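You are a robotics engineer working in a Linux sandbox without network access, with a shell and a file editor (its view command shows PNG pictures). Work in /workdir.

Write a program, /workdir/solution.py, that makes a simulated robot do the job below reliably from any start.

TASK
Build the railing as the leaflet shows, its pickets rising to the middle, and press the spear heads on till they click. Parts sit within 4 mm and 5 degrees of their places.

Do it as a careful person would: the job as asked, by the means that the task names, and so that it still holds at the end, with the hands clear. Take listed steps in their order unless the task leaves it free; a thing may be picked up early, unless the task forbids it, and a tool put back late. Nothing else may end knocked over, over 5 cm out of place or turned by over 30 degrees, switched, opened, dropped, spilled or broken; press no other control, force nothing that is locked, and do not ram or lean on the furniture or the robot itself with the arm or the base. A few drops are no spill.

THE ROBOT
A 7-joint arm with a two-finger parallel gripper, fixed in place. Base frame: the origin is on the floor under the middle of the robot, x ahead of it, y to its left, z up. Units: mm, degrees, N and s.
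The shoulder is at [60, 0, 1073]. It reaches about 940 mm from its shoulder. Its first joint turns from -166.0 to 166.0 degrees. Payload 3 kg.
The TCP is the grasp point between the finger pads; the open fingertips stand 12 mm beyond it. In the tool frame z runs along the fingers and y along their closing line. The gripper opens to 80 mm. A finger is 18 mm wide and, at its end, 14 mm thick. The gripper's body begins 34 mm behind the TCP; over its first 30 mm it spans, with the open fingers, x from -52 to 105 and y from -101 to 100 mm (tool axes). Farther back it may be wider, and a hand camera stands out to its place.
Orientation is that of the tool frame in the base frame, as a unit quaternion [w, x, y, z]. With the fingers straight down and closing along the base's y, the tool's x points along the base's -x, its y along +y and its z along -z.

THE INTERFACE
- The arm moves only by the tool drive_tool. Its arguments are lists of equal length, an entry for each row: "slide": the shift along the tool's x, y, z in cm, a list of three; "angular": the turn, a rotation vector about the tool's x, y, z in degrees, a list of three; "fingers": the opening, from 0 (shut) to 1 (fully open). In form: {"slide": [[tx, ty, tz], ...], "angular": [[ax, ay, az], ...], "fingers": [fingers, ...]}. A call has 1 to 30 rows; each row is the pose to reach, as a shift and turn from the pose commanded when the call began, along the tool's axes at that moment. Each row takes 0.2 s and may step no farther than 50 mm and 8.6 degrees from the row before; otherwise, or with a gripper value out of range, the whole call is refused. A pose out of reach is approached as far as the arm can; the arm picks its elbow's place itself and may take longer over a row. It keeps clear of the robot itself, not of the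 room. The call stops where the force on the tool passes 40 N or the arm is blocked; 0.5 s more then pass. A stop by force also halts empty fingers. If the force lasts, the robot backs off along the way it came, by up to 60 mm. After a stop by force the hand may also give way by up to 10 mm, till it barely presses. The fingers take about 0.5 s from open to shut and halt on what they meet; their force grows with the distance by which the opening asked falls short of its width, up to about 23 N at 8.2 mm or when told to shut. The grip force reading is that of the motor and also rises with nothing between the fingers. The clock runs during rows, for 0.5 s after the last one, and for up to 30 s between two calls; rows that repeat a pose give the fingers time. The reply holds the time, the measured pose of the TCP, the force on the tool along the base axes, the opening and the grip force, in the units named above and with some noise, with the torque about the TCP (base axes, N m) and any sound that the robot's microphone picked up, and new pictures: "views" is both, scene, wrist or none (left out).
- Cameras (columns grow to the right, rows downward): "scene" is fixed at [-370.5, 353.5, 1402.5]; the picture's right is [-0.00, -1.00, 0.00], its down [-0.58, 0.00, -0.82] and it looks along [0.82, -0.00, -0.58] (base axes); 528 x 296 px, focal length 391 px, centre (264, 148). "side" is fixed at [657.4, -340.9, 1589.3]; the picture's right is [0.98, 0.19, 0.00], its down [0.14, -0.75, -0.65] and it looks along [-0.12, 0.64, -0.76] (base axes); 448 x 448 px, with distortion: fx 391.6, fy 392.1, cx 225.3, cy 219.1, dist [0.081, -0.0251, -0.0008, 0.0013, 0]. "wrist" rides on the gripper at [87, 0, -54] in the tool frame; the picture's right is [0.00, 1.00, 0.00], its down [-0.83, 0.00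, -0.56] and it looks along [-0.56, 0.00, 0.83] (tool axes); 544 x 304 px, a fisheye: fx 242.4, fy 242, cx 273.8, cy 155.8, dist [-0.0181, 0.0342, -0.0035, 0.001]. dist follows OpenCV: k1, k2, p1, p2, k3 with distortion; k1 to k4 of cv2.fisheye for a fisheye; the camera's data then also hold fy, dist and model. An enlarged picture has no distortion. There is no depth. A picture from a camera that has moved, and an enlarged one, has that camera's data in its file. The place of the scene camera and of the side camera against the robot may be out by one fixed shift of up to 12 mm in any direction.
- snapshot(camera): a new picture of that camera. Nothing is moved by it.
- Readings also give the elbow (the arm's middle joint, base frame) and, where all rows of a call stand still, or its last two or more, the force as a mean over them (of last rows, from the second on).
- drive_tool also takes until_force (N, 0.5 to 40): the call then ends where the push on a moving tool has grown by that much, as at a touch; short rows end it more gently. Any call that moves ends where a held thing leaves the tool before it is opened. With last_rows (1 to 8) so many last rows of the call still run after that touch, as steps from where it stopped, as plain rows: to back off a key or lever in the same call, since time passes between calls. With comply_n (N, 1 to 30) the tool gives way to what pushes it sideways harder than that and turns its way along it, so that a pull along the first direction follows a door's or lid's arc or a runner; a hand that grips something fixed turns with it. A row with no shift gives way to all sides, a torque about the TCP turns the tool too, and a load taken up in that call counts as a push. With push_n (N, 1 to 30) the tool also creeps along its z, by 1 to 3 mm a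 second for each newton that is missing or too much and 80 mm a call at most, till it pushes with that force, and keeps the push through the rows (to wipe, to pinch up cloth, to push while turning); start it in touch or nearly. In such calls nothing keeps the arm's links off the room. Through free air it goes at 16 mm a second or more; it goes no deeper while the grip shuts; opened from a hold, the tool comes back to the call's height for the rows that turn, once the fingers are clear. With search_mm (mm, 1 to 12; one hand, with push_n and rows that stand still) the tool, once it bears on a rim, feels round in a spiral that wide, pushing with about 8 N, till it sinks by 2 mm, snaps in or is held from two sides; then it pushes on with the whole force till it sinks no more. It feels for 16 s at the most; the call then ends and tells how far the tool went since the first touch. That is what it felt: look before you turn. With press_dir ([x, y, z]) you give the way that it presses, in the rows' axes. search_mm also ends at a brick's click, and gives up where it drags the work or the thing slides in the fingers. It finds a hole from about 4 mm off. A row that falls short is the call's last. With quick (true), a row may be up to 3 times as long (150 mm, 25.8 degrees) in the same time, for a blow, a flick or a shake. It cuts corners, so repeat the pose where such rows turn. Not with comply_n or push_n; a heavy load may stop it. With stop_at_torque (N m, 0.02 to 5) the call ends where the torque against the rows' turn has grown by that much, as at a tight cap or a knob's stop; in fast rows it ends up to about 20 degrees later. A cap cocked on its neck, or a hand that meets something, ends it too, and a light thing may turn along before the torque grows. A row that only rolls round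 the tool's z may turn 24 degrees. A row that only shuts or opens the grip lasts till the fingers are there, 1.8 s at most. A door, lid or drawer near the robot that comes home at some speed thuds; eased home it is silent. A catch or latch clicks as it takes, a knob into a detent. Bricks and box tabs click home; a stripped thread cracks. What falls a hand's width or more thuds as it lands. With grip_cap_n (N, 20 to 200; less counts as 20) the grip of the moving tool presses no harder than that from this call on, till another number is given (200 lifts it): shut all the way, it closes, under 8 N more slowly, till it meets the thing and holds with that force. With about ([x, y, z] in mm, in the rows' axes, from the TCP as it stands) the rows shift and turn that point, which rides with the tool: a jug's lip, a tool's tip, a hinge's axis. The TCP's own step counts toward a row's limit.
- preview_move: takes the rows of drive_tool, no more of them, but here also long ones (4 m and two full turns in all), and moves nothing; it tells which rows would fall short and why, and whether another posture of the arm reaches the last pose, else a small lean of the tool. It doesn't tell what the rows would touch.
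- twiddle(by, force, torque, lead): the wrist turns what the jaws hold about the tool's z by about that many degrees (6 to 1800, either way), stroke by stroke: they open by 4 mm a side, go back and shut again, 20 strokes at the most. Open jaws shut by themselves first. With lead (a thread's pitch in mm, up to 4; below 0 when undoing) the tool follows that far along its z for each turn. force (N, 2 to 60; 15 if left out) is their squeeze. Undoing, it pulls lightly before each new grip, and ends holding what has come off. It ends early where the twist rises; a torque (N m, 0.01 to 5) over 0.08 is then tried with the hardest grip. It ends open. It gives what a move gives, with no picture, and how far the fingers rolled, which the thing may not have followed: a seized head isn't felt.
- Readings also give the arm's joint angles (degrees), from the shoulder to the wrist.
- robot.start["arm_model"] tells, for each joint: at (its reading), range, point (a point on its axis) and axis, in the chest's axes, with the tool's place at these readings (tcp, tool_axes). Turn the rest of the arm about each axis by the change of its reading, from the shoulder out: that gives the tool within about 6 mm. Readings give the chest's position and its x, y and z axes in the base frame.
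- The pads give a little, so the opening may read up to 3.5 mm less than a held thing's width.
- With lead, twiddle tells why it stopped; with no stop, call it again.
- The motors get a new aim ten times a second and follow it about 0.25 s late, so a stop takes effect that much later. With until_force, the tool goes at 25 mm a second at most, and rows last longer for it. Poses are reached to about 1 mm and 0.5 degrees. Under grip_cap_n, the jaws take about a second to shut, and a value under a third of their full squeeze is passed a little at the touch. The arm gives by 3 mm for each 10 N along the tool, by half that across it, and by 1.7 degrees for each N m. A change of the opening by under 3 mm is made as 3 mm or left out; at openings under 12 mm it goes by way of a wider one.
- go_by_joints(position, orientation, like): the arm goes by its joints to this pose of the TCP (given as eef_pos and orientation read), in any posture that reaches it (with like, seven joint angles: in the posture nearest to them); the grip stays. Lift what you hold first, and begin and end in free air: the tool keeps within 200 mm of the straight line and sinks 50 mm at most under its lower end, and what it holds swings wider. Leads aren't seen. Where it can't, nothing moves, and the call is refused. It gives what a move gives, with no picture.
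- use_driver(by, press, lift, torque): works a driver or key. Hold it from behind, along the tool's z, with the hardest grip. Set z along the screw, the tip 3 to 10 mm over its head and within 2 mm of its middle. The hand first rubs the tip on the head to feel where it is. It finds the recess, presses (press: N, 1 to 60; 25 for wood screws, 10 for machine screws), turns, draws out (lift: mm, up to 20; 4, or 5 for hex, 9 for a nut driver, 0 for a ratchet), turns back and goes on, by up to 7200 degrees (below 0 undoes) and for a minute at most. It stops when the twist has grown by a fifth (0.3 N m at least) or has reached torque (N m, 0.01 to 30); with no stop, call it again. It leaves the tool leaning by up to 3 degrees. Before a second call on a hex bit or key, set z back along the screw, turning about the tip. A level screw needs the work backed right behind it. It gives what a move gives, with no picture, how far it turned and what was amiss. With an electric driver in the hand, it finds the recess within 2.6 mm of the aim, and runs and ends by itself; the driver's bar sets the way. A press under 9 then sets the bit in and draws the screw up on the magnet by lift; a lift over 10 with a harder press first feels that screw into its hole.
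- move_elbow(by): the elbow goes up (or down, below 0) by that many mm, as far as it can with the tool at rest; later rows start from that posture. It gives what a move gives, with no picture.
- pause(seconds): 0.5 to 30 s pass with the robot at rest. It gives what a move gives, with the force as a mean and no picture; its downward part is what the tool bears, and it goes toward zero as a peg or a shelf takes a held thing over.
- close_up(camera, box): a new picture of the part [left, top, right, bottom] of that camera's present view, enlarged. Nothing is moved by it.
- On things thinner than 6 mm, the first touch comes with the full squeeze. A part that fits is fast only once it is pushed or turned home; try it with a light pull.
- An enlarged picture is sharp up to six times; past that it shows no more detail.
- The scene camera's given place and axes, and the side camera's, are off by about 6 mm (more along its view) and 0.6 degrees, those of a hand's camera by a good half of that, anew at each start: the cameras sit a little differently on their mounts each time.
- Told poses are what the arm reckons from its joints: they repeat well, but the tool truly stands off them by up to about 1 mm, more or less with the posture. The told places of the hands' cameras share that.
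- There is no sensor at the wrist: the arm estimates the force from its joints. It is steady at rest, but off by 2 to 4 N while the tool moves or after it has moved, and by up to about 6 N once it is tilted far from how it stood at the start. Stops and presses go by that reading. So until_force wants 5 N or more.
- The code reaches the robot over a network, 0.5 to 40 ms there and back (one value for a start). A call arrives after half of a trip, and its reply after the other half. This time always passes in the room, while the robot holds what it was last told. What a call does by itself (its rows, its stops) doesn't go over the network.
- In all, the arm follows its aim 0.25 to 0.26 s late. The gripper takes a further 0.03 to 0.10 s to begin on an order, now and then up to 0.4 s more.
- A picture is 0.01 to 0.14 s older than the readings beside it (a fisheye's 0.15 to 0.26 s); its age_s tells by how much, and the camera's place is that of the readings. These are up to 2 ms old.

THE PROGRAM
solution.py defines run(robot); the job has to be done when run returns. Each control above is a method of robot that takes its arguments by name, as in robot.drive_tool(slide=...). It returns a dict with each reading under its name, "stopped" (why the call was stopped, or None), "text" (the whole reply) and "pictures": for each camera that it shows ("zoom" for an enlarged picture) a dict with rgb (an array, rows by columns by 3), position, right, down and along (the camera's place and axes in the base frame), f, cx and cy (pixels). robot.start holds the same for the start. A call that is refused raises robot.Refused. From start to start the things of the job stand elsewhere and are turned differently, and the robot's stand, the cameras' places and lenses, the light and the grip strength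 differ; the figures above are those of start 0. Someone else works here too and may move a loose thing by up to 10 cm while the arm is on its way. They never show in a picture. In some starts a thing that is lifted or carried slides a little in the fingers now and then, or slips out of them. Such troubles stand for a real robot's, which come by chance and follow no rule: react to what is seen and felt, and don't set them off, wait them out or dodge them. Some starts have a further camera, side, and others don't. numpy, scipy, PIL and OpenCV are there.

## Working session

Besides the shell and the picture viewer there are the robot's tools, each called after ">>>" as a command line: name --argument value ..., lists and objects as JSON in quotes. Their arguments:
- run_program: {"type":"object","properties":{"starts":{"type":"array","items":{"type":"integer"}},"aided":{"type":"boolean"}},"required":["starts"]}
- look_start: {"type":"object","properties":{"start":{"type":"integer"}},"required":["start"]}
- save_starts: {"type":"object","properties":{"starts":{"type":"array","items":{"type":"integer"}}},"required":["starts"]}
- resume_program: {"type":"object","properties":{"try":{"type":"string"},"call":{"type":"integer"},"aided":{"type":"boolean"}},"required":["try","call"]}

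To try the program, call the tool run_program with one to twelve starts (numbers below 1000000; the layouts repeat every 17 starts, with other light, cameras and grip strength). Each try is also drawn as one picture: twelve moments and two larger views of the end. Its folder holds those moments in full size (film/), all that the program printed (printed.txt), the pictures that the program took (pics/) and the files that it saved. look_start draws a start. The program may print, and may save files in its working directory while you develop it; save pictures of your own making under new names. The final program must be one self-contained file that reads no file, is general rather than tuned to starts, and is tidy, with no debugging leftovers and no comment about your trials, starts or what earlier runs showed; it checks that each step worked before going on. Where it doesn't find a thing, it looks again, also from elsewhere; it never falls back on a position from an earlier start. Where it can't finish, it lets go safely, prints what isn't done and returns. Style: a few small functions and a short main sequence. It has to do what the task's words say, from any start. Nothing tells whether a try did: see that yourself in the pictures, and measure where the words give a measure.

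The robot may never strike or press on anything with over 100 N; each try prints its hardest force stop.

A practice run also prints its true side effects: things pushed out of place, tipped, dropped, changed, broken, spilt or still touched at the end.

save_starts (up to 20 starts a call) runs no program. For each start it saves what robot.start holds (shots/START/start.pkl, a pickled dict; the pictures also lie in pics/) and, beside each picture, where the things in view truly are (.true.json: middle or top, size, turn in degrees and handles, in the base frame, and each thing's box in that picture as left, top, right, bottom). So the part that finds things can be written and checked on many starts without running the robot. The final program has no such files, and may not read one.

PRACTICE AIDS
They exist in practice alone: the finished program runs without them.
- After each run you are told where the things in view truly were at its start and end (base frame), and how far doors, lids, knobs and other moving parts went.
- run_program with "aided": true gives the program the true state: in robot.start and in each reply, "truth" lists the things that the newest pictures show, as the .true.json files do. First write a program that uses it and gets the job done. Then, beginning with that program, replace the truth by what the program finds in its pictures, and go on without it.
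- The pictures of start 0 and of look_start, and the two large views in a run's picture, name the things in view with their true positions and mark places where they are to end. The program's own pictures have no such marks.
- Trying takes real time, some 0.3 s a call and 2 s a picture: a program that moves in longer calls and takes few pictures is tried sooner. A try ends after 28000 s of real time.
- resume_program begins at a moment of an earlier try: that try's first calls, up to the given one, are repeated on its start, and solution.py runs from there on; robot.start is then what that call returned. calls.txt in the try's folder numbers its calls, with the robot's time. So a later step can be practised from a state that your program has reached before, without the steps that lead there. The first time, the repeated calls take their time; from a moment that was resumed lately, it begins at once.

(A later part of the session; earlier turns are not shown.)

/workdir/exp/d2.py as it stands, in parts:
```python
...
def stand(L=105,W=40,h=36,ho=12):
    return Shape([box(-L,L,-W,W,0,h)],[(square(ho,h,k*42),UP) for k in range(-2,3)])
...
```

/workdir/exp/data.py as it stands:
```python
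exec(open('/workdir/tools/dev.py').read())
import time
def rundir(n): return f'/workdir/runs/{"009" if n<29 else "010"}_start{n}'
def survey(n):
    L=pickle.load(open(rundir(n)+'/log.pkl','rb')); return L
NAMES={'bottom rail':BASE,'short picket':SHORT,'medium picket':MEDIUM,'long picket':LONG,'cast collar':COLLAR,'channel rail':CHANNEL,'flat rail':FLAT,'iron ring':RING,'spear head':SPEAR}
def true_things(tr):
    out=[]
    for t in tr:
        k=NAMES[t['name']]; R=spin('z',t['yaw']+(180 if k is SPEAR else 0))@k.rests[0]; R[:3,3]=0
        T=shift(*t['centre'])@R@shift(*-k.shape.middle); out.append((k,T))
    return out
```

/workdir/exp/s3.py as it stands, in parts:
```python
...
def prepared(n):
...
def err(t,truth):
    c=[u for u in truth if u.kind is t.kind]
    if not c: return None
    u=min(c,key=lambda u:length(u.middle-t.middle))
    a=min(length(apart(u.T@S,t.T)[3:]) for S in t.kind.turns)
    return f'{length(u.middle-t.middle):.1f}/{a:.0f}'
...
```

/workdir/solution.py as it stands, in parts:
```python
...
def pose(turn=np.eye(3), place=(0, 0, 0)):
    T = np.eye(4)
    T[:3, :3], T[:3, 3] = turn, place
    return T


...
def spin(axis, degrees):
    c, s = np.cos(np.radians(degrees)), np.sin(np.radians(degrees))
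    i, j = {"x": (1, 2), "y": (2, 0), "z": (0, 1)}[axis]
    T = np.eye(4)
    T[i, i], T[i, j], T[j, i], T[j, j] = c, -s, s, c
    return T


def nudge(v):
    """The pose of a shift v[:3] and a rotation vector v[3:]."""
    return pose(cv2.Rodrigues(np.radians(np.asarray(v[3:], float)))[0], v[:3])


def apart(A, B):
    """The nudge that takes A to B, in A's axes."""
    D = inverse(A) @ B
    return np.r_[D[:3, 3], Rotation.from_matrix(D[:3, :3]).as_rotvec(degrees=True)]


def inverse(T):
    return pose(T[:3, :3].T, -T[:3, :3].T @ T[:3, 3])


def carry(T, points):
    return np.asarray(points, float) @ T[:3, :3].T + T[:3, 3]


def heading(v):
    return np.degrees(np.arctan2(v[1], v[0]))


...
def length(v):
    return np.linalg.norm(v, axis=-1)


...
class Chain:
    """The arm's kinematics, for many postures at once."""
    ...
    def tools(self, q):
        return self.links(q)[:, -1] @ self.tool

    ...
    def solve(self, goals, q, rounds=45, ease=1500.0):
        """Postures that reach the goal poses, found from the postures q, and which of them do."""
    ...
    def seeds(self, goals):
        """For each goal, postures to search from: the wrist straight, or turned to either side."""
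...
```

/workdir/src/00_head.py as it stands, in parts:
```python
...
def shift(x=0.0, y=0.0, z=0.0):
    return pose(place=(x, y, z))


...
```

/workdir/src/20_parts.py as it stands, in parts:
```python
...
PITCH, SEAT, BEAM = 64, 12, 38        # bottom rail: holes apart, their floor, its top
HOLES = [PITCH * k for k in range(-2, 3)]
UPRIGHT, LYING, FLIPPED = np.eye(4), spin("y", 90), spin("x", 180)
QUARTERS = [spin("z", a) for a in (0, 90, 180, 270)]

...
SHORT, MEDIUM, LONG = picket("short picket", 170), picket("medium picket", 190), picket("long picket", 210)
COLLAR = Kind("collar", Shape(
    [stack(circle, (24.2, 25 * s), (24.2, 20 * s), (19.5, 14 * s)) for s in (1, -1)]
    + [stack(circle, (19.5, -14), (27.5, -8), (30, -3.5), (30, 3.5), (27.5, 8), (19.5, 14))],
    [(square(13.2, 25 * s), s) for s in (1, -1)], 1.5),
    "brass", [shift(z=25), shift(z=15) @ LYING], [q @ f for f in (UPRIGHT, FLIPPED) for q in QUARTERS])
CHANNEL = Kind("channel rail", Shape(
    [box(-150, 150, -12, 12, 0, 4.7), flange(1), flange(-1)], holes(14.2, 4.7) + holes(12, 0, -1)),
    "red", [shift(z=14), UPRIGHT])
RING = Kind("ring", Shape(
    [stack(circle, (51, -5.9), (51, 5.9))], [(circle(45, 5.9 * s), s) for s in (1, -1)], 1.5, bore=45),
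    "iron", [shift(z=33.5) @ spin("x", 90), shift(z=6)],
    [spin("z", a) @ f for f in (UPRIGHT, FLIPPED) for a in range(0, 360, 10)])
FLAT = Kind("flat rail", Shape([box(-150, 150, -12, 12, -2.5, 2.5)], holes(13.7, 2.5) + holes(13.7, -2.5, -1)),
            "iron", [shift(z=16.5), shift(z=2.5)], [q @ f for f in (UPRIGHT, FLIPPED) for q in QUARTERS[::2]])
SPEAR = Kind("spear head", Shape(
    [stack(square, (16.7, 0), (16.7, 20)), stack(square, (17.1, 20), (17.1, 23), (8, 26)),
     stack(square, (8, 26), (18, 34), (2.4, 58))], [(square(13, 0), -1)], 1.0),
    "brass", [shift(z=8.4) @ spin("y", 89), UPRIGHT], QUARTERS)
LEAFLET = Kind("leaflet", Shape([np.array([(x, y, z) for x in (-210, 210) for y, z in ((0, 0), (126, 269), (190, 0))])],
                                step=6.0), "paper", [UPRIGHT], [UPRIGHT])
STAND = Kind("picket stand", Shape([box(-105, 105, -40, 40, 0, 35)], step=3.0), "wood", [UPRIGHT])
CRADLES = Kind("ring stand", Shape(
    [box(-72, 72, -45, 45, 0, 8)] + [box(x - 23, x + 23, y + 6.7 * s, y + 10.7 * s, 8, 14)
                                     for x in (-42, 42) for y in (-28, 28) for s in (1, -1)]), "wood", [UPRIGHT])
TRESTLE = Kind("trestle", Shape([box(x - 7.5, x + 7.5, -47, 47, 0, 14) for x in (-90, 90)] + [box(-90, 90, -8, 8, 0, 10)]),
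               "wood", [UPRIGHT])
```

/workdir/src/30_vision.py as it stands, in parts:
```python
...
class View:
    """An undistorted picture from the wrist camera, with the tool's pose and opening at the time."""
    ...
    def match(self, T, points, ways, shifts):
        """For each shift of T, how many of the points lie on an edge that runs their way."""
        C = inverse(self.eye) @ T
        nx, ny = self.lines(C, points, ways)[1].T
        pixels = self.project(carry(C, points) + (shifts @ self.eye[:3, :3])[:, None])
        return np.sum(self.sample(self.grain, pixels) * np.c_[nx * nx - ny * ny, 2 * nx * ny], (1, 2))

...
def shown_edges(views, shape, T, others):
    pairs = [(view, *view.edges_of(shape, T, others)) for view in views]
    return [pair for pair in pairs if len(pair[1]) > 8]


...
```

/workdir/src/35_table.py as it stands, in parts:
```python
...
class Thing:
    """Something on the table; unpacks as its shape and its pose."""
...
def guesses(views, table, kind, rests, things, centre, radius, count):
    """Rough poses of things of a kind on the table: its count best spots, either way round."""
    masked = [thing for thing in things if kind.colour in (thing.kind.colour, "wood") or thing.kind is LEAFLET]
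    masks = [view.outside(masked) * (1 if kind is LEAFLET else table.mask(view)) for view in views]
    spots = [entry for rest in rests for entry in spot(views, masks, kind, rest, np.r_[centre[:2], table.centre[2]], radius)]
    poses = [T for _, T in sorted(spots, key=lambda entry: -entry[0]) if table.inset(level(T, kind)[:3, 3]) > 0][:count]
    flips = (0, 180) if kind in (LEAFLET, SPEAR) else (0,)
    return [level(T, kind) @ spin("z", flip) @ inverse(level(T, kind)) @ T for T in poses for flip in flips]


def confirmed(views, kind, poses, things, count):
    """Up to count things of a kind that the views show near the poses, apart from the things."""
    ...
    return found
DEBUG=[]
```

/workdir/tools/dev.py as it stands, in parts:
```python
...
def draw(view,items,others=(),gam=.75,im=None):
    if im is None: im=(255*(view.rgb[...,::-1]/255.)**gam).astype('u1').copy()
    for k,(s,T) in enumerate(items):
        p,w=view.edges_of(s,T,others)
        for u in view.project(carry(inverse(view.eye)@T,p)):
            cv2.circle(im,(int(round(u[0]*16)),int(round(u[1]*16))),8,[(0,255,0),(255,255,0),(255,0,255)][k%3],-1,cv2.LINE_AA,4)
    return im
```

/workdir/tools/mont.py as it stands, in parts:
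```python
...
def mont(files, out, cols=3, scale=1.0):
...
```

```bash
cd /workdir && python - <<'EOF'
s=open('/workdir/src/35_table.py').read()
s=s.replace('if kind.colour in (thing.kind.colour, "wood") or thing.kind is LEAFLET]','if kind.colour in (thing.kind.colour, "wood") or thing.kind is LEAFLET\n              or (kind.colour, thing.kind.colour) == ("brass", "wood")]')
s=s.replace('DEBUG=[]','''

def pickets_in(stand, views, things):
    """The pickets in the slots of their stand, each with the length whose tip the views show."""
    found = []
    for x in SLOTS:
        T, support = fit(views, SHORT, stand.T @ shift(x, 0, 5), stand.T @ shift(x, 0, 5), (2, 2, 0.3, 0.5, 0.5, 3), things, 3)
        marks = [0.0]
        for kind in (SHORT, MEDIUM, LONG):
            top = kind.shape.high[2]
            pairs = [(view, p[p[:, 2] > top - 19], w[p[:, 2] > top - 19]) for view, p, w in shown_edges(views, kind.shape, T, things)]
            marks.append(sum(view.match(T, p, w, np.zeros((1, 3)))[0] for view, p, w in pairs) / (10 + sum(len(p) for _, p, _ in pairs)))
        DEBUG.append((support, np.array(marks[1:])))
        if support > 0.3:
            found.append(Thing((SHORT, MEDIUM, LONG)[np.cumsum(np.array(marks[1:]) - 0.5 * max(marks)).argmax()], T))
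    return found
DEBUG=[]''')
open('/workdir/src/35_table.py','w').write(s)
s=open('/workdir/src/20_parts.py').read()
s=s.replace('HOLES = [PITCH * k for k in range(-2, 3)]\n','HOLES = [PITCH * k for k in range(-2, 3)]\nSLOTS = [42 * k for k in range(-2, 3)]        # of the picket stand\n')
open('/workdir/src/20_parts.py','w').write(s)
EOF
cat > exp/s4.py <<'EOF'
__name__='x'
exec(open('/workdir/exp/s3.py').read())
for n in eval(sys.argv[1]):
    t0=time.time(); views,tb,base,sup,truth=prepared(n); things=[base]; t1=time.time()
    line=f'{n} base {err(base,truth)} {sup:.2f}'
    for kind,count in ((LEAFLET,1),(STAND,1),(CHANNEL,1),(FLAT,1),(RING,4),(CRADLES,1),(TRESTLE,1),(COLLAR,3),(SPEAR,5)):
        g=guesses(views,tb,kind,kind.rests[:1],things,tb.centre,650,count+2)
        f=confirmed(views,kind,g,things,count); things+=f; s=sorted([b for _,b in DEBUG[-1]])[::-1]+[0]*6
        e=[err(t,truth) for t in f]; e=[x for x in e if x and (float(x.split('/')[0])>6 or float(x.split('/')[1])>8)]
        line+=f' | {kind.name[:5]} {len(f)} {s[count-1]:.2f}/{s[count]:.2f} {len(e) if kind is SPEAR else e or ""}'
        if kind is STAND:
            f=pickets_in(f[0],views,things); things+=f; line+=f" pk {max(float(err(t,truth).split('/')[0]) for t in f)} {len(f)} "+' '.join(f'{100*a:.0f}:'+','.join(f'{100*x:.0f}' for x in b) for a,b in DEBUG[-5:])
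    print(line,round(time.time()-t0),flush=True)
    ims=[draw(v,[tuple(t) for t in things],things) for v in views]; mont(ims,f'/workdir/tmp/inv{n}.png',3,.8)
    pickle.dump(([(t.kind.name,t.T) for t in things],tb.T,tb.half,tb.centre),open(f'/workdir/tmp/inv{n}.pkl','wb'))
EOF
export OMP_NUM_THREADS=1 OPENBLAS_NUM_THREADS=1; (python exp/s4.py "range(17,25)" > tmp/o1.txt 2>&1 &) ; timeout 570 python exp/s4.py "range(25,34)" > tmp/o2.txt 2>&1; cat tmp/o1.txt tmp/o2.txt
```

```text
17 base 2.9/0 0.74 | leafl 1 0.36/0.36  | picke 1 0.76/0.24  pk 2.9 5 78:22,25,-2 81:30,-2,-5 73:22,25,3 81:32,2,-1 77:18,19,20 | chann 1 0.66/0.54  | flat  1 0.67/0.67  | ring 4 0.70/0.45  | ring  1 0.41/0.32  | trest 1 0.57/0.26  | colla 3 0.68/0.26  | spear 5 0.57/0.46 4 87
18 base 7.4/0 0.65 | leafl 1 0.74/0.62  | picke 1 0.73/0.26  pk 7.9 5 69:27,27,8 67:31,13,9 68:31,24,4 64:29,5,-0 65:27,31,23 | chann 1 0.59/0.25 ['6.7/0'] | flat  1 0.71/0.60 ['6.5/0'] | ring 4 0.70/0.20 ['8.3/1', '8.3/0', '9.1/2', '8.4/0'] | ring  1 0.56/0.32  | trest 1 0.53/0.30  | colla 3 0.62/0.32 ['7.6/4', '6.7/0', '8.5/1'] | spear 5 0.54/0.45 5 88
19 base 3.7/0 0.52 | leafl 1 0.65/0.60  | picke 1 0.67/0.24  pk 3.2 5 59:29,27,-3 54:30,-1,1 53:23,25,9 58:30,8,9 72:27,27,23 | chann 1 0.50/0.45  | flat  1 0.62/0.47  | ring 4 0.65/0.00  | ring  1 0.32/0.24  | trest 1 0.56/0.26  | colla 3 0.49/0.29  | spear 4 0.48/0.45 3 104
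20 base 4.0/0 0.62 | leafl 1 0.36/0.35  | picke 1 0.68/0.59  pk 4.7 5 60:26,19,8 47:18,9,8 53:20,20,9 56:22,4,3 57:25,31,25 | chann 1 0.53/0.47  | flat  1 0.61/0.53  | ring 4 0.67/0.49  | ring  1 0.45/0.37  | trest 1 0.44/0.33  | colla 3 0.54/0.31 ['4.5/11', '4.7/11', '4.6/11'] | spear 4 0.43/0.43 3 90
21 base 11.2/0 0.56 | leafl 1 0.35/0.34  | picke 1 0.82/0.24  pk 163.1 5 49:36,39,32 56:31,10,-1 55:26,27,12 57:34,6,5 58:29,26,17 | chann 1 0.58/0.50 ['11.2/0'] | flat  1 0.65/0.51 ['11.2/0'] | ring 4 0.61/0.36 ['12.2/0', '11.8/1', '12.1/1', '11.6/0'] | ring  1 0.39/0.26  | trest 1 0.54/0.20  | colla 3 0.45/0.31 ['12.5/3', '11.5/6', '12.3/8'] | spear 5 0.54/0.39 5 108
22 base 10.5/1 0.50 | leafl 1 0.48/0.41  | picke 1 0.50/0.27  pk 8.9 1 47:11,7,4 28:3,-4,-6 27:15,-2,-7 24:9,2,-1 25:23,15,-1 | chann 1 0.47/0.39 ['8.4/0'] | flat  1 0.46/0.24 ['8.3/0'] | ring 4 0.37/0.35 ['722.7/27', '9.7/5', '685.6/47', '11.1/86'] | ring  1 0.43/0.40  | trest 1 0.40/0.00  | colla 3 0.36/0.30 ['7.8/4', '11.3/11', '12.5/30'] | spear 4 0.35/0.34 4 68
25 base 3.0/0 0.67 | leafl 1 0.35/0.33  | picke 1 0.75/0.25  pk 3.2 5 67:28,29,-0 66:37,4,-7 71:29,28,13 73:34,12,7 66:39,38,31 | chann 1 0.54/0.46  | flat  1 0.69/0.60  | ring 2 0.23/0.22  | ring  1 0.43/0.26  | trest 1 0.53/0.22  | colla 3 0.62/0.25  | spear 5 0.39/0.39 4 84
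26 base 9.2/1 0.72 | leafl 1 0.35/0.32  | picke 1 0.83/0.33  pk 43.6 5 74:26,20,6 64:19,10,6 57:23,23,9 70:24,13,3 76:32,35,29 | chann 1 0.60/0.59 ['9.2/0'] | flat  1 0.73/0.64 ['8.4/0'] | ring 4 0.65/0.25 ['9.6/0', '9.6/0', '9.9/0', '9.6/1'] | ring  1 0.73/0.40  | trest 1 0.58/0.36  | colla 3 0.70/0.28 ['8.9/5', '8.9/9', '9.2/10'] | spear 5 0.58/0.44 5 79
27 base 1.9/0 0.76 | leafl 1 0.42/0.41  | picke 1 0.74/0.43  pk 1.5 5 57:28,27,6 63:27,1,-4 67:23,18,9 58:26,4,-4 42:26,28,27 | chann 1 0.62/0.53  | flat  1 0.72/0.55  | ring 4 0.69/0.35  | ring  1 0.40/0.31  | trest 1 0.56/0.17  | colla 3 0.49/0.26  | spear 4 0.47/0.47 3 106
28 base 1.5/0 0.62 | leafl 1 0.72/0.59  | picke 1 0.69/0.24  pk 3.9 5 64:26,24,-3 68:26,1,-4 60:22,23,4 60:23,4,4 61:30,27,20 | chann 1 0.47/0.40  | flat  1 0.60/0.50  | ring 4 0.62/0.16  | ring  1 0.39/0.33  | trest 1 0.45/0.18  | colla 3 0.55/0.31  | spear 5 0.47/0.47 4 93
29 base 4.4/0 0.74 | leafl 1 0.35/0.34  | picke 1 0.75/0.37  pk 4.9 5 72:21,18,-2 79:25,1,5 71:24,24,5 77:24,9,1 70:29,30,27 | chann 1 0.56/0.47  | flat  1 0.82/0.71  | ring 4 0.65/0.39  | ring  1 0.47/0.31  | trest 1 0.55/0.28  | colla 3 0.64/0.32 ['3.4/9'] | spear 5 0.63/0.58 4 100
30 base 2.5/0 0.71 | leafl 1 0.38/0.36  | picke 1 0.69/0.32  pk 3.2 5 82:29,33,7 85:36,7,-1 78:29,31,5 75:31,3,-1 65:33,31,27 | chann 1 0.55/0.52  | flat  1 0.79/0.66  | ring 4 0.66/0.37  | ring  1 0.41/0.37  | trest 1 0.57/0.17  | colla 3 0.57/0.32 ['2.3/14'] | spear 4 0.60/0.46 3 83
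```

```bash
cd /workdir && tail -n 3 tmp/o1.txt | cut -c1-420; ls tmp/inv*.pkl; pgrep -fa s4.py; cat src/35_table.py
```

```text
22 base 10.5/1 0.50 | leafl 1 0.48/0.41  | picke 1 0.50/0.27  pk 8.9 1 47:11,7,4 28:3,-4,-6 27:15,-2,-7 24:9,2,-1 25:23,15,-1 | chann 1 0.47/0.39 ['8.4/0'] | flat  1 0.46/0.24 ['8.3/0'] | ring 4 0.37/0.35 ['722.7/27', '9.7/5', '685.6/47', '11.1/86'] | ring  1 0.43/0.40  | trest 1 0.40/0.00  | colla 3 0.36/0.30 ['7.8/4', '11.3/11', '12.5/30'] | spear 4 0.35/0.34 4 68
23 base 8.3/0 0.43 | leafl 1 0.32/0.30  | picke 1 0.50/0.27  pk 34.7 5 47:26,26,0 59:22,3,-2 64:14,17,5 55:15,11,-2 54:20,18,12 | chann 1 0.55/0.47 ['10.5/0'] | flat  1 0.63/0.57 ['8.5/0'] | ring 4 0.47/0.41 ['8.7/0', '7.8/4', '8.9/1', '9.9/1'] | ring  1 0.40/0.26  | trest 1 0.47/0.38  | colla 3 0.45/0.32 ['9.1/15', '8.4/3', '7.2/18'] | spear 4 0.40/0.40 4 76
24 base 1.0/0 0.76 | leafl 1 0.34/0.32  | picke 1 0.78/0.29  pk 1.0 5 76:20,25,4 68:23,7,1 67:22,25,3 76:27,6,4 69:37,32,27 | chann 1 0.61/0.60  | flat  1 0.68/0.55  | ring 4 0.70/0.46  | ring  1 0.49/0.41  | trest 1 0.56/0.37  | colla 3 0.69/0.28  | spear 5 0.59/0.53 4 73
tmp/inv17.pkl
tmp/inv18.pkl
tmp/inv19.pkl
tmp/inv20.pkl
tmp/inv21.pkl
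tmp/inv22.pkl
tmp/inv23.pkl
tmp/inv24.pkl
tmp/inv25.pkl
tmp/inv26.pkl
tmp/inv27.pkl
tmp/inv28.pkl
tmp/inv29.pkl
tmp/inv30.pkl
# ---------------------------------------------------------------- the table and what is on it

class Thing:
    """Something on the table; unpacks as its shape and its pose."""

    def __init__(self, kind, T):
        self.kind, self.T, self.place = kind, T, None

    def __iter__(self):
        return iter((self.kind.shape, self.T))

    @property
    def middle(self):
        return carry(self.T, self.kind.shape.middle)


class Table:
    """The table top as the views show it round a point near its middle: height, tint and outline."""

    def __init__(self, views, near):
        heights = near[2] + np.arange(-150, 151, 5)
        self.centre = max((np.array([*near[:2], z]) for z in heights), key=lambda at: self.accord(views[:5], at))
        patch = np.concatenate([view.flattened(np.dstack([tints(view.rgb), view.outside([])]), self.centre - (200, 200, 0), 5, 80)
                                for view in views]).reshape(-1, 4)
        self.tint = np.median(patch[patch[:, 3] == 1, :3], 0)
        for view in views:
            view.table_tint = self.tint
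        origin, cell, size = self.centre - (1000, 1000, 0), 5, 400
        top = colour_map(views, [view.weighted("table", view.outside([])) for view in views], origin, cell, size) > 0.5
        _, patches, stats, _ = cv2.connectedComponentsWithStats(cv2.morphologyEx(np.uint8(top), cv2.MORPH_OPEN, np.ones((3, 3))))
        middle, sides, angle = cv2.minAreaRect(cv2.findNonZero(np.uint8(patches == 1 + stats[1:, 4].argmax())))
        self.T, self.half = shift(*origin) @ shift(*np.array(middle) * cell) @ spin("z", angle), np.array(sides) * cell / 2

    @staticmethod
    def accord(views, centre):
        """How well the views agree on what lies in the level plane through centre."""
        layers = np.array([view.flattened(view.detail, centre - (400, 400, 0), 4, 200) for view in views])
        return np.sum(layers.sum(0) ** 2) / (np.sum(layers ** 2) + 1e-6)

    def mask(self, view):
        """The pixels of a view that have the table top behind them."""
        rays = np.dstack([(np.dstack(np.meshgrid(*map(np.arange, view.size))) - view.centre) / view.f, np.ones(view.size[::-1])])
        rays = rays @ view.eye[:3, :3].T
        reach = (self.centre[2] - view.eye[2, 3]) / np.minimum(rays[..., 2:], -1e-3)
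        return np.float32(self.inset(view.eye[:3, 3] + reach * rays) > 0)

    def inset(self, points):
        """How far within the table's outline the points lie."""
        return np.min(self.half - abs(carry(inverse(self.T), points)[..., :2]), -1)


def lens_by_pads(views):
    """The camera's pose in the tool's axes, shifted so that it sees the finger pads where they are."""
    pairs = [(view, *pad_edges(view.opening)) for view in views]
    shifts = np.array(list(itertools.product(np.arange(-14, 15.0), repeat=3)))
    score = sum(view.match(view.tool, points, ways, shifts @ view.tool[:3, :3].T) for view, points, ways in pairs)
    seen = inverse(LENS) @ shift(*shifts[score.argmax()])
    x, _ = settle(pairs, lambda x: [seen @ shift(*x)] * len(pairs), (2, 2, 2), (1, 0.7, 0.5, 0.3, 0.3))
    return inverse(seen @ shift(*x))


def lens_by_rail(views, lens, T):
    """The camera's pose, turned so that the views agree on the bottom rail near T; that rail; how well they do."""
    pairs = shown_edges(views, BASE.shape, T, [])
    tools = np.array([inverse(view.tool) @ T for view, _, _ in pairs])
    x, support = settle(pairs, lambda x: inverse(lens) @ nudge(x[:6]) @ tools @ nudge((*x[6:9], 0, 0, x[9])),
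                        (0.03, 0.03, 0.03, 0.5, 0.5, 0.5, 20, 20, 20, 5), (10, 8, 6, 4, 3, 2, 1.5, 1, 1, 0.7, 0.7, 0.5))
    return inverse(nudge(x[:6])) @ lens, T @ nudge((*x[6:9], 0, 0, x[9])), support


def clash(kind, T, things):
    """Whether a thing at T would stand where one of the things is."""
    core = carry(T, kind.shape.core[:200])
    return any(np.mean(shape.gap(carry(inverse(U), core)) < 0) > 0.15 for shape, U in things)


def guesses(views, table, kind, rests, things, centre, radius, count):
    """Rough poses of things of a kind on the table: its count best spots, either way round."""
    masked = [thing for thing in things if kind.colour in (thing.kind.colour, "wood") or thing.kind is LEAFLET
              or (kind.colour, thing.kind.colour) == ("brass", "wood")]
    masks = [view.outside(masked) * (1 if kind is LEAFLET else table.mask(view)) for view in views]
    spots = [entry for rest in rests for entry in spot(views, masks, kind, rest, np.r_[centre[:2], table.centre[2]], radius)]
    poses = [T for _, T in sorted(spots, key=lambda entry: -entry[0]) if table.inset(level(T, kind)[:3, 3]) > 0][:count]
    flips = (0, 180) if kind in (LEAFLET, SPEAR) else (0,)
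    return [level(T, kind) @ spin("z", flip) @ inverse(level(T, kind)) @ T for T in poses for flip in flips]


def confirmed(views, kind, poses, things, count):
    """Up to count things of a kind that the views show near the poses, apart from the things."""
    play, turn, fits = 2 * kind.shape.step + 2, 45 if kind is COLLAR else 10, []
    for T in poses:
        seeing = [view for view in views if view.holds(view.pixels(T, kind.shape.middle), -50)]
        fits.append(search(seeing, kind, T, level(T, kind), np.array([play, play, 0.3, 0.1, 0.1, turn]), things))
    found = []
    for T, support in sorted(fits, key=lambda entry: -entry[1]):
        if support > 0.3 and len(found) < count and not clash(kind, T, [thing for thing in things if thing.kind.colour != "wood"] + found):
            found.append(Thing(kind, T))
    DEBUG.append(fits)
    return found


def pickets_in(stand, views, things):
    """The pickets in the slots of their stand, each with the length whose tip the views show."""
    found = []
    for x in SLOTS:
        T, support = fit(views, SHORT, stand.T @ shift(x, 0, 5), stand.T @ shift(x, 0, 5), (2, 2, 0.3, 0.5, 0.5, 3), things, 3)
        marks = [0.0]
        for kind in (SHORT, MEDIUM, LONG):
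            top = kind.shape.high[2]
            pairs = [(view, p[p[:, 2] > top - 19], w[p[:, 2] > top - 19]) for view, p, w in shown_edges(views, kind.shape, T, things)]
            marks.append(sum(view.match(T, p, w, np.zeros((1, 3)))[0] for view, p, w in pairs) / (10 + sum(len(p) for _, p, _ in pairs)))
        DEBUG.append((support, np.array(marks[1:])))
        if support > 0.3:
            found.append(Thing((SHORT, MEDIUM, LONG)[np.cumsum(np.array(marks[1:]) - 0.5 * max(marks)).argmax()], T))
    return found
DEBUG=[]
```

```bash
cd /workdir && cat > src/50_arm.py <<'EOF'
# ---------------------------------------------------------------- moving and looking

class Arm:
    """The robot, driven by tool poses. T is the pose commanded; the wrist camera's place corrects the readings."""

    def __init__(self, robot):
        self.robot, self.reply, self.chain = robot, robot.start, Chain(robot.start)
        self.lens, self.table_tint, self.bias, self.sounds = LENS, None, np.zeros(3), ""
        self.T, self.opening = self.measured, self.gap

    @property
    def measured(self):
        w, x, y, z = self.reply["orientation"]
        return pose(Rotation.from_quat([x, y, z, w]).as_matrix(), self.reply["eef_pos"] + self.bias)

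    @property
    def q(self):
        return np.array(self.reply["joint angles"])

    @property
    def gap(self):
        return self.reply["finger_gap"]

    def ended(self, reply, T):
        """Takes in the reply to a move towards T, and tells whether the tool got there."""
        self.reply, self.sounds = reply, self.sounds + str(reply.get("heard", ""))
        arrived = not reply["stopped"] and "out of reach" not in reply["text"]
        self.T = T if arrived else self.measured
        note_move(self, T)  #DEV
        return arrived

    def move(self, *poses, opening=None, step=30.0, rests=0, **options):
        """Drives the tool straight through the poses, step mm a row; tells whether it got there."""
        self.opening, path = self.opening if opening is None else opening, []
        for A, B in zip((self.T, *poses), poses):
            way = apart(A, B)
            count = int(max(length(way[:3]) / step, length(way[3:]) / 7)) + 1
            path += [A @ nudge(way * (k + 1) / count) for k in range(count)]
        path += [(self.T, *poses)[-1]] * rests
        for first in range(0, len(path), 30):
            part = path[first:first + 30]
            rows = np.array([apart(self.T, T) for T in part])
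            reply = self.robot.drive_tool(slide=(rows[:, :3] / 10).tolist(), angular=rows[:, 3:].tolist(),
                                          fingers=[min(1.0, self.opening / 80)] * len(rows), views="none", **options)
            if not self.ended(reply, part[-1]):
                return False
        return True

    def fingers(self, opening):
        if opening != self.opening:
            self.move(opening=opening, rests=3)

    def swing(self, q):
        """Goes to the posture q by the joints; tells whether the tool got there."""
        T = self.chain.tools(q[None])[0]
        x, y, z, w = Rotation.from_matrix(T[:3, :3]).as_quat()
        reply = self.robot.go_by_joints(position=(T[:3, 3] - self.bias).tolist(), orientation=[w, x, y, z], like=q.tolist())
        return self.ended(reply, T)

    def look(self, points=None):
        """A view at rest, enlarged so far as still shows the points."""
        self.reply, camera = self.robot.pause(seconds=0.5), self.robot.start["pictures"]["wrist"]
        centre, height = np.array([camera["cx"], camera["cy"]]), camera["rgb"].shape[0]
        low, side = np.array([centre[0] - 0.41 * height, 0]), 0.82 * height
        if points is not None:
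            rays = carry(inverse(self.T @ self.lens), points)
            aside = length(rays[:, :2])[:, None] + 1e-6
            pixels = rays[:, :2] / aside * np.arctan2(aside, rays[:, 2:]) * camera["f"]
            pixels = np.clip(pixels, -height / 2, height / 2) + centre
            side = np.clip(np.ptp(pixels, axis=0).max() + 10, 0.35 * height, height)
            low = (pixels.min(0) + pixels.max(0) - side) / 2
            low[1] = np.clip(low[1], 0, height - side)
        picture = self.robot.close_up(camera="wrist", box=[int(v) for v in (*low, *(low + side))])["pictures"]["zoom"]
        view = View(picture, self.gap, self.lens, self.table_tint)
        self.T, self.bias = view.tool, view.tool[:3, 3] - self.reply["eef_pos"]
        note_view(self, view, picture)  #DEV
        return view


EOF
cat > src/55_survey.py <<'EOF'
def hand_pose(place, bearing, tilt=0.0, roll=0.0):
    """The tool pointing down, then tilted towards the bearing; with roll 180 its camera is on that side."""
    return shift(*place) @ spin("z", bearing) @ spin("y", 180 - tilt) @ spin("z", roll)


def work_point(arm):
    """A point near the middle of the work: where the scene camera looks, at about a table's height."""
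    camera = arm.robot.start["pictures"]["scene"]
    eye, along = np.array(camera["position"]), np.array(camera["along"])
    return eye + along * (arm.chain.shoulder[2] - 330 - eye[2]) / along[2]


def lookouts(arm, turn=0.0):
    """Postures high over the table from which the camera covers it: a near row and a far row."""
    shoulder = arm.chain.shoulder
    ahead = heading(work_point(arm) - shoulder) + turn
    rows = [(420, a, 0, 0) for a in (-36, -18, 0, 18, 36)] + [(640, a, 38, 180) for a in (28, 9, -9, -28)]
    goals = np.array([hand_pose(carry(shift(*shoulder) @ spin("z", ahead + a), (r, 0, 150)), ahead + a, tilt, roll)
                      for r, a, tilt, roll in rows])
    return arm.chain.solve(goals, arm.chain.seeds(goals)[:, 0])[0]


EOF
cat > src/05_dev.py <<'EOF'
import pickle, time  #DEV
np.set_printoptions(precision=2, suppress=True, linewidth=200)  #DEV
PICS, LOGFILE, ARMS = [], [], []  #DEV
SKIP = ('clock', 'eef_pos', 'orientation', 'force', 'torque', 'finger_gap', 'finger_force', 'joint angles', 'elbow', 'chest position', 'chest axes', "joints allow a turn about the tool's z of")  #DEV
def log(*a):  #DEV
    if not LOGFILE: LOGFILE.append(open('log.txt', 'w'))  #DEV
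    print(*[round(float(x), 2) if isinstance(x, (float, np.floating)) else x for x in a], file=LOGFILE[0], flush=True)  #DEV
def note_move(arm, T):  #DEV
    r = arm.reply  #DEV
    log('   mv', r['clock'], np.array(r['eef_pos']), 'err', apart(T, arm.measured), 'F', r['force'], 'gap', r['finger_gap'], r['finger_force'], 'q', arm.q.round().astype(int), r['stopped'] or '', *[l for l in r['text'].split('\n') if l.split(':')[0] not in SKIP])  #DEV
def note_view(arm, view, picture):  #DEV
    view.number = len(PICS); PICS.append(0)  #DEV
    with open('pics.pkl', 'ab') as f: pickle.dump((dict(picture, rgb=cv2.imencode('.png', picture['rgb'])[1]), view.opening, arm.lens, arm.table_tint, arm.reply['clock']), f)  #DEV
    log('   pic', view.number, 'f', view.f)  #DEV
EOF
cat > exp/e7.py <<'EOF'
def run(robot):
    arm=Arm(robot); Q=lookouts(arm)
    arm.move(shift(z=arm.chain.shoulder[2]+150-arm.T[2,3])@arm.T,opening=80)
    for q in Q:
        arm.swing(q); arm.look()
    for opening in (30,80):
        arm.fingers(opening); arm.look(carry(arm.T,box(-25,25,-opening/2-25,opening/2+25,-15,20)))
EOF
cat > tools/xb.sh <<'EOF'
cat /workdir/src/[0-5]*.py $1 > /workdir/solution.py
EOF
bash tools/xb.sh exp/e7.py && python -c "import solution"
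```

```text
(no output)
```

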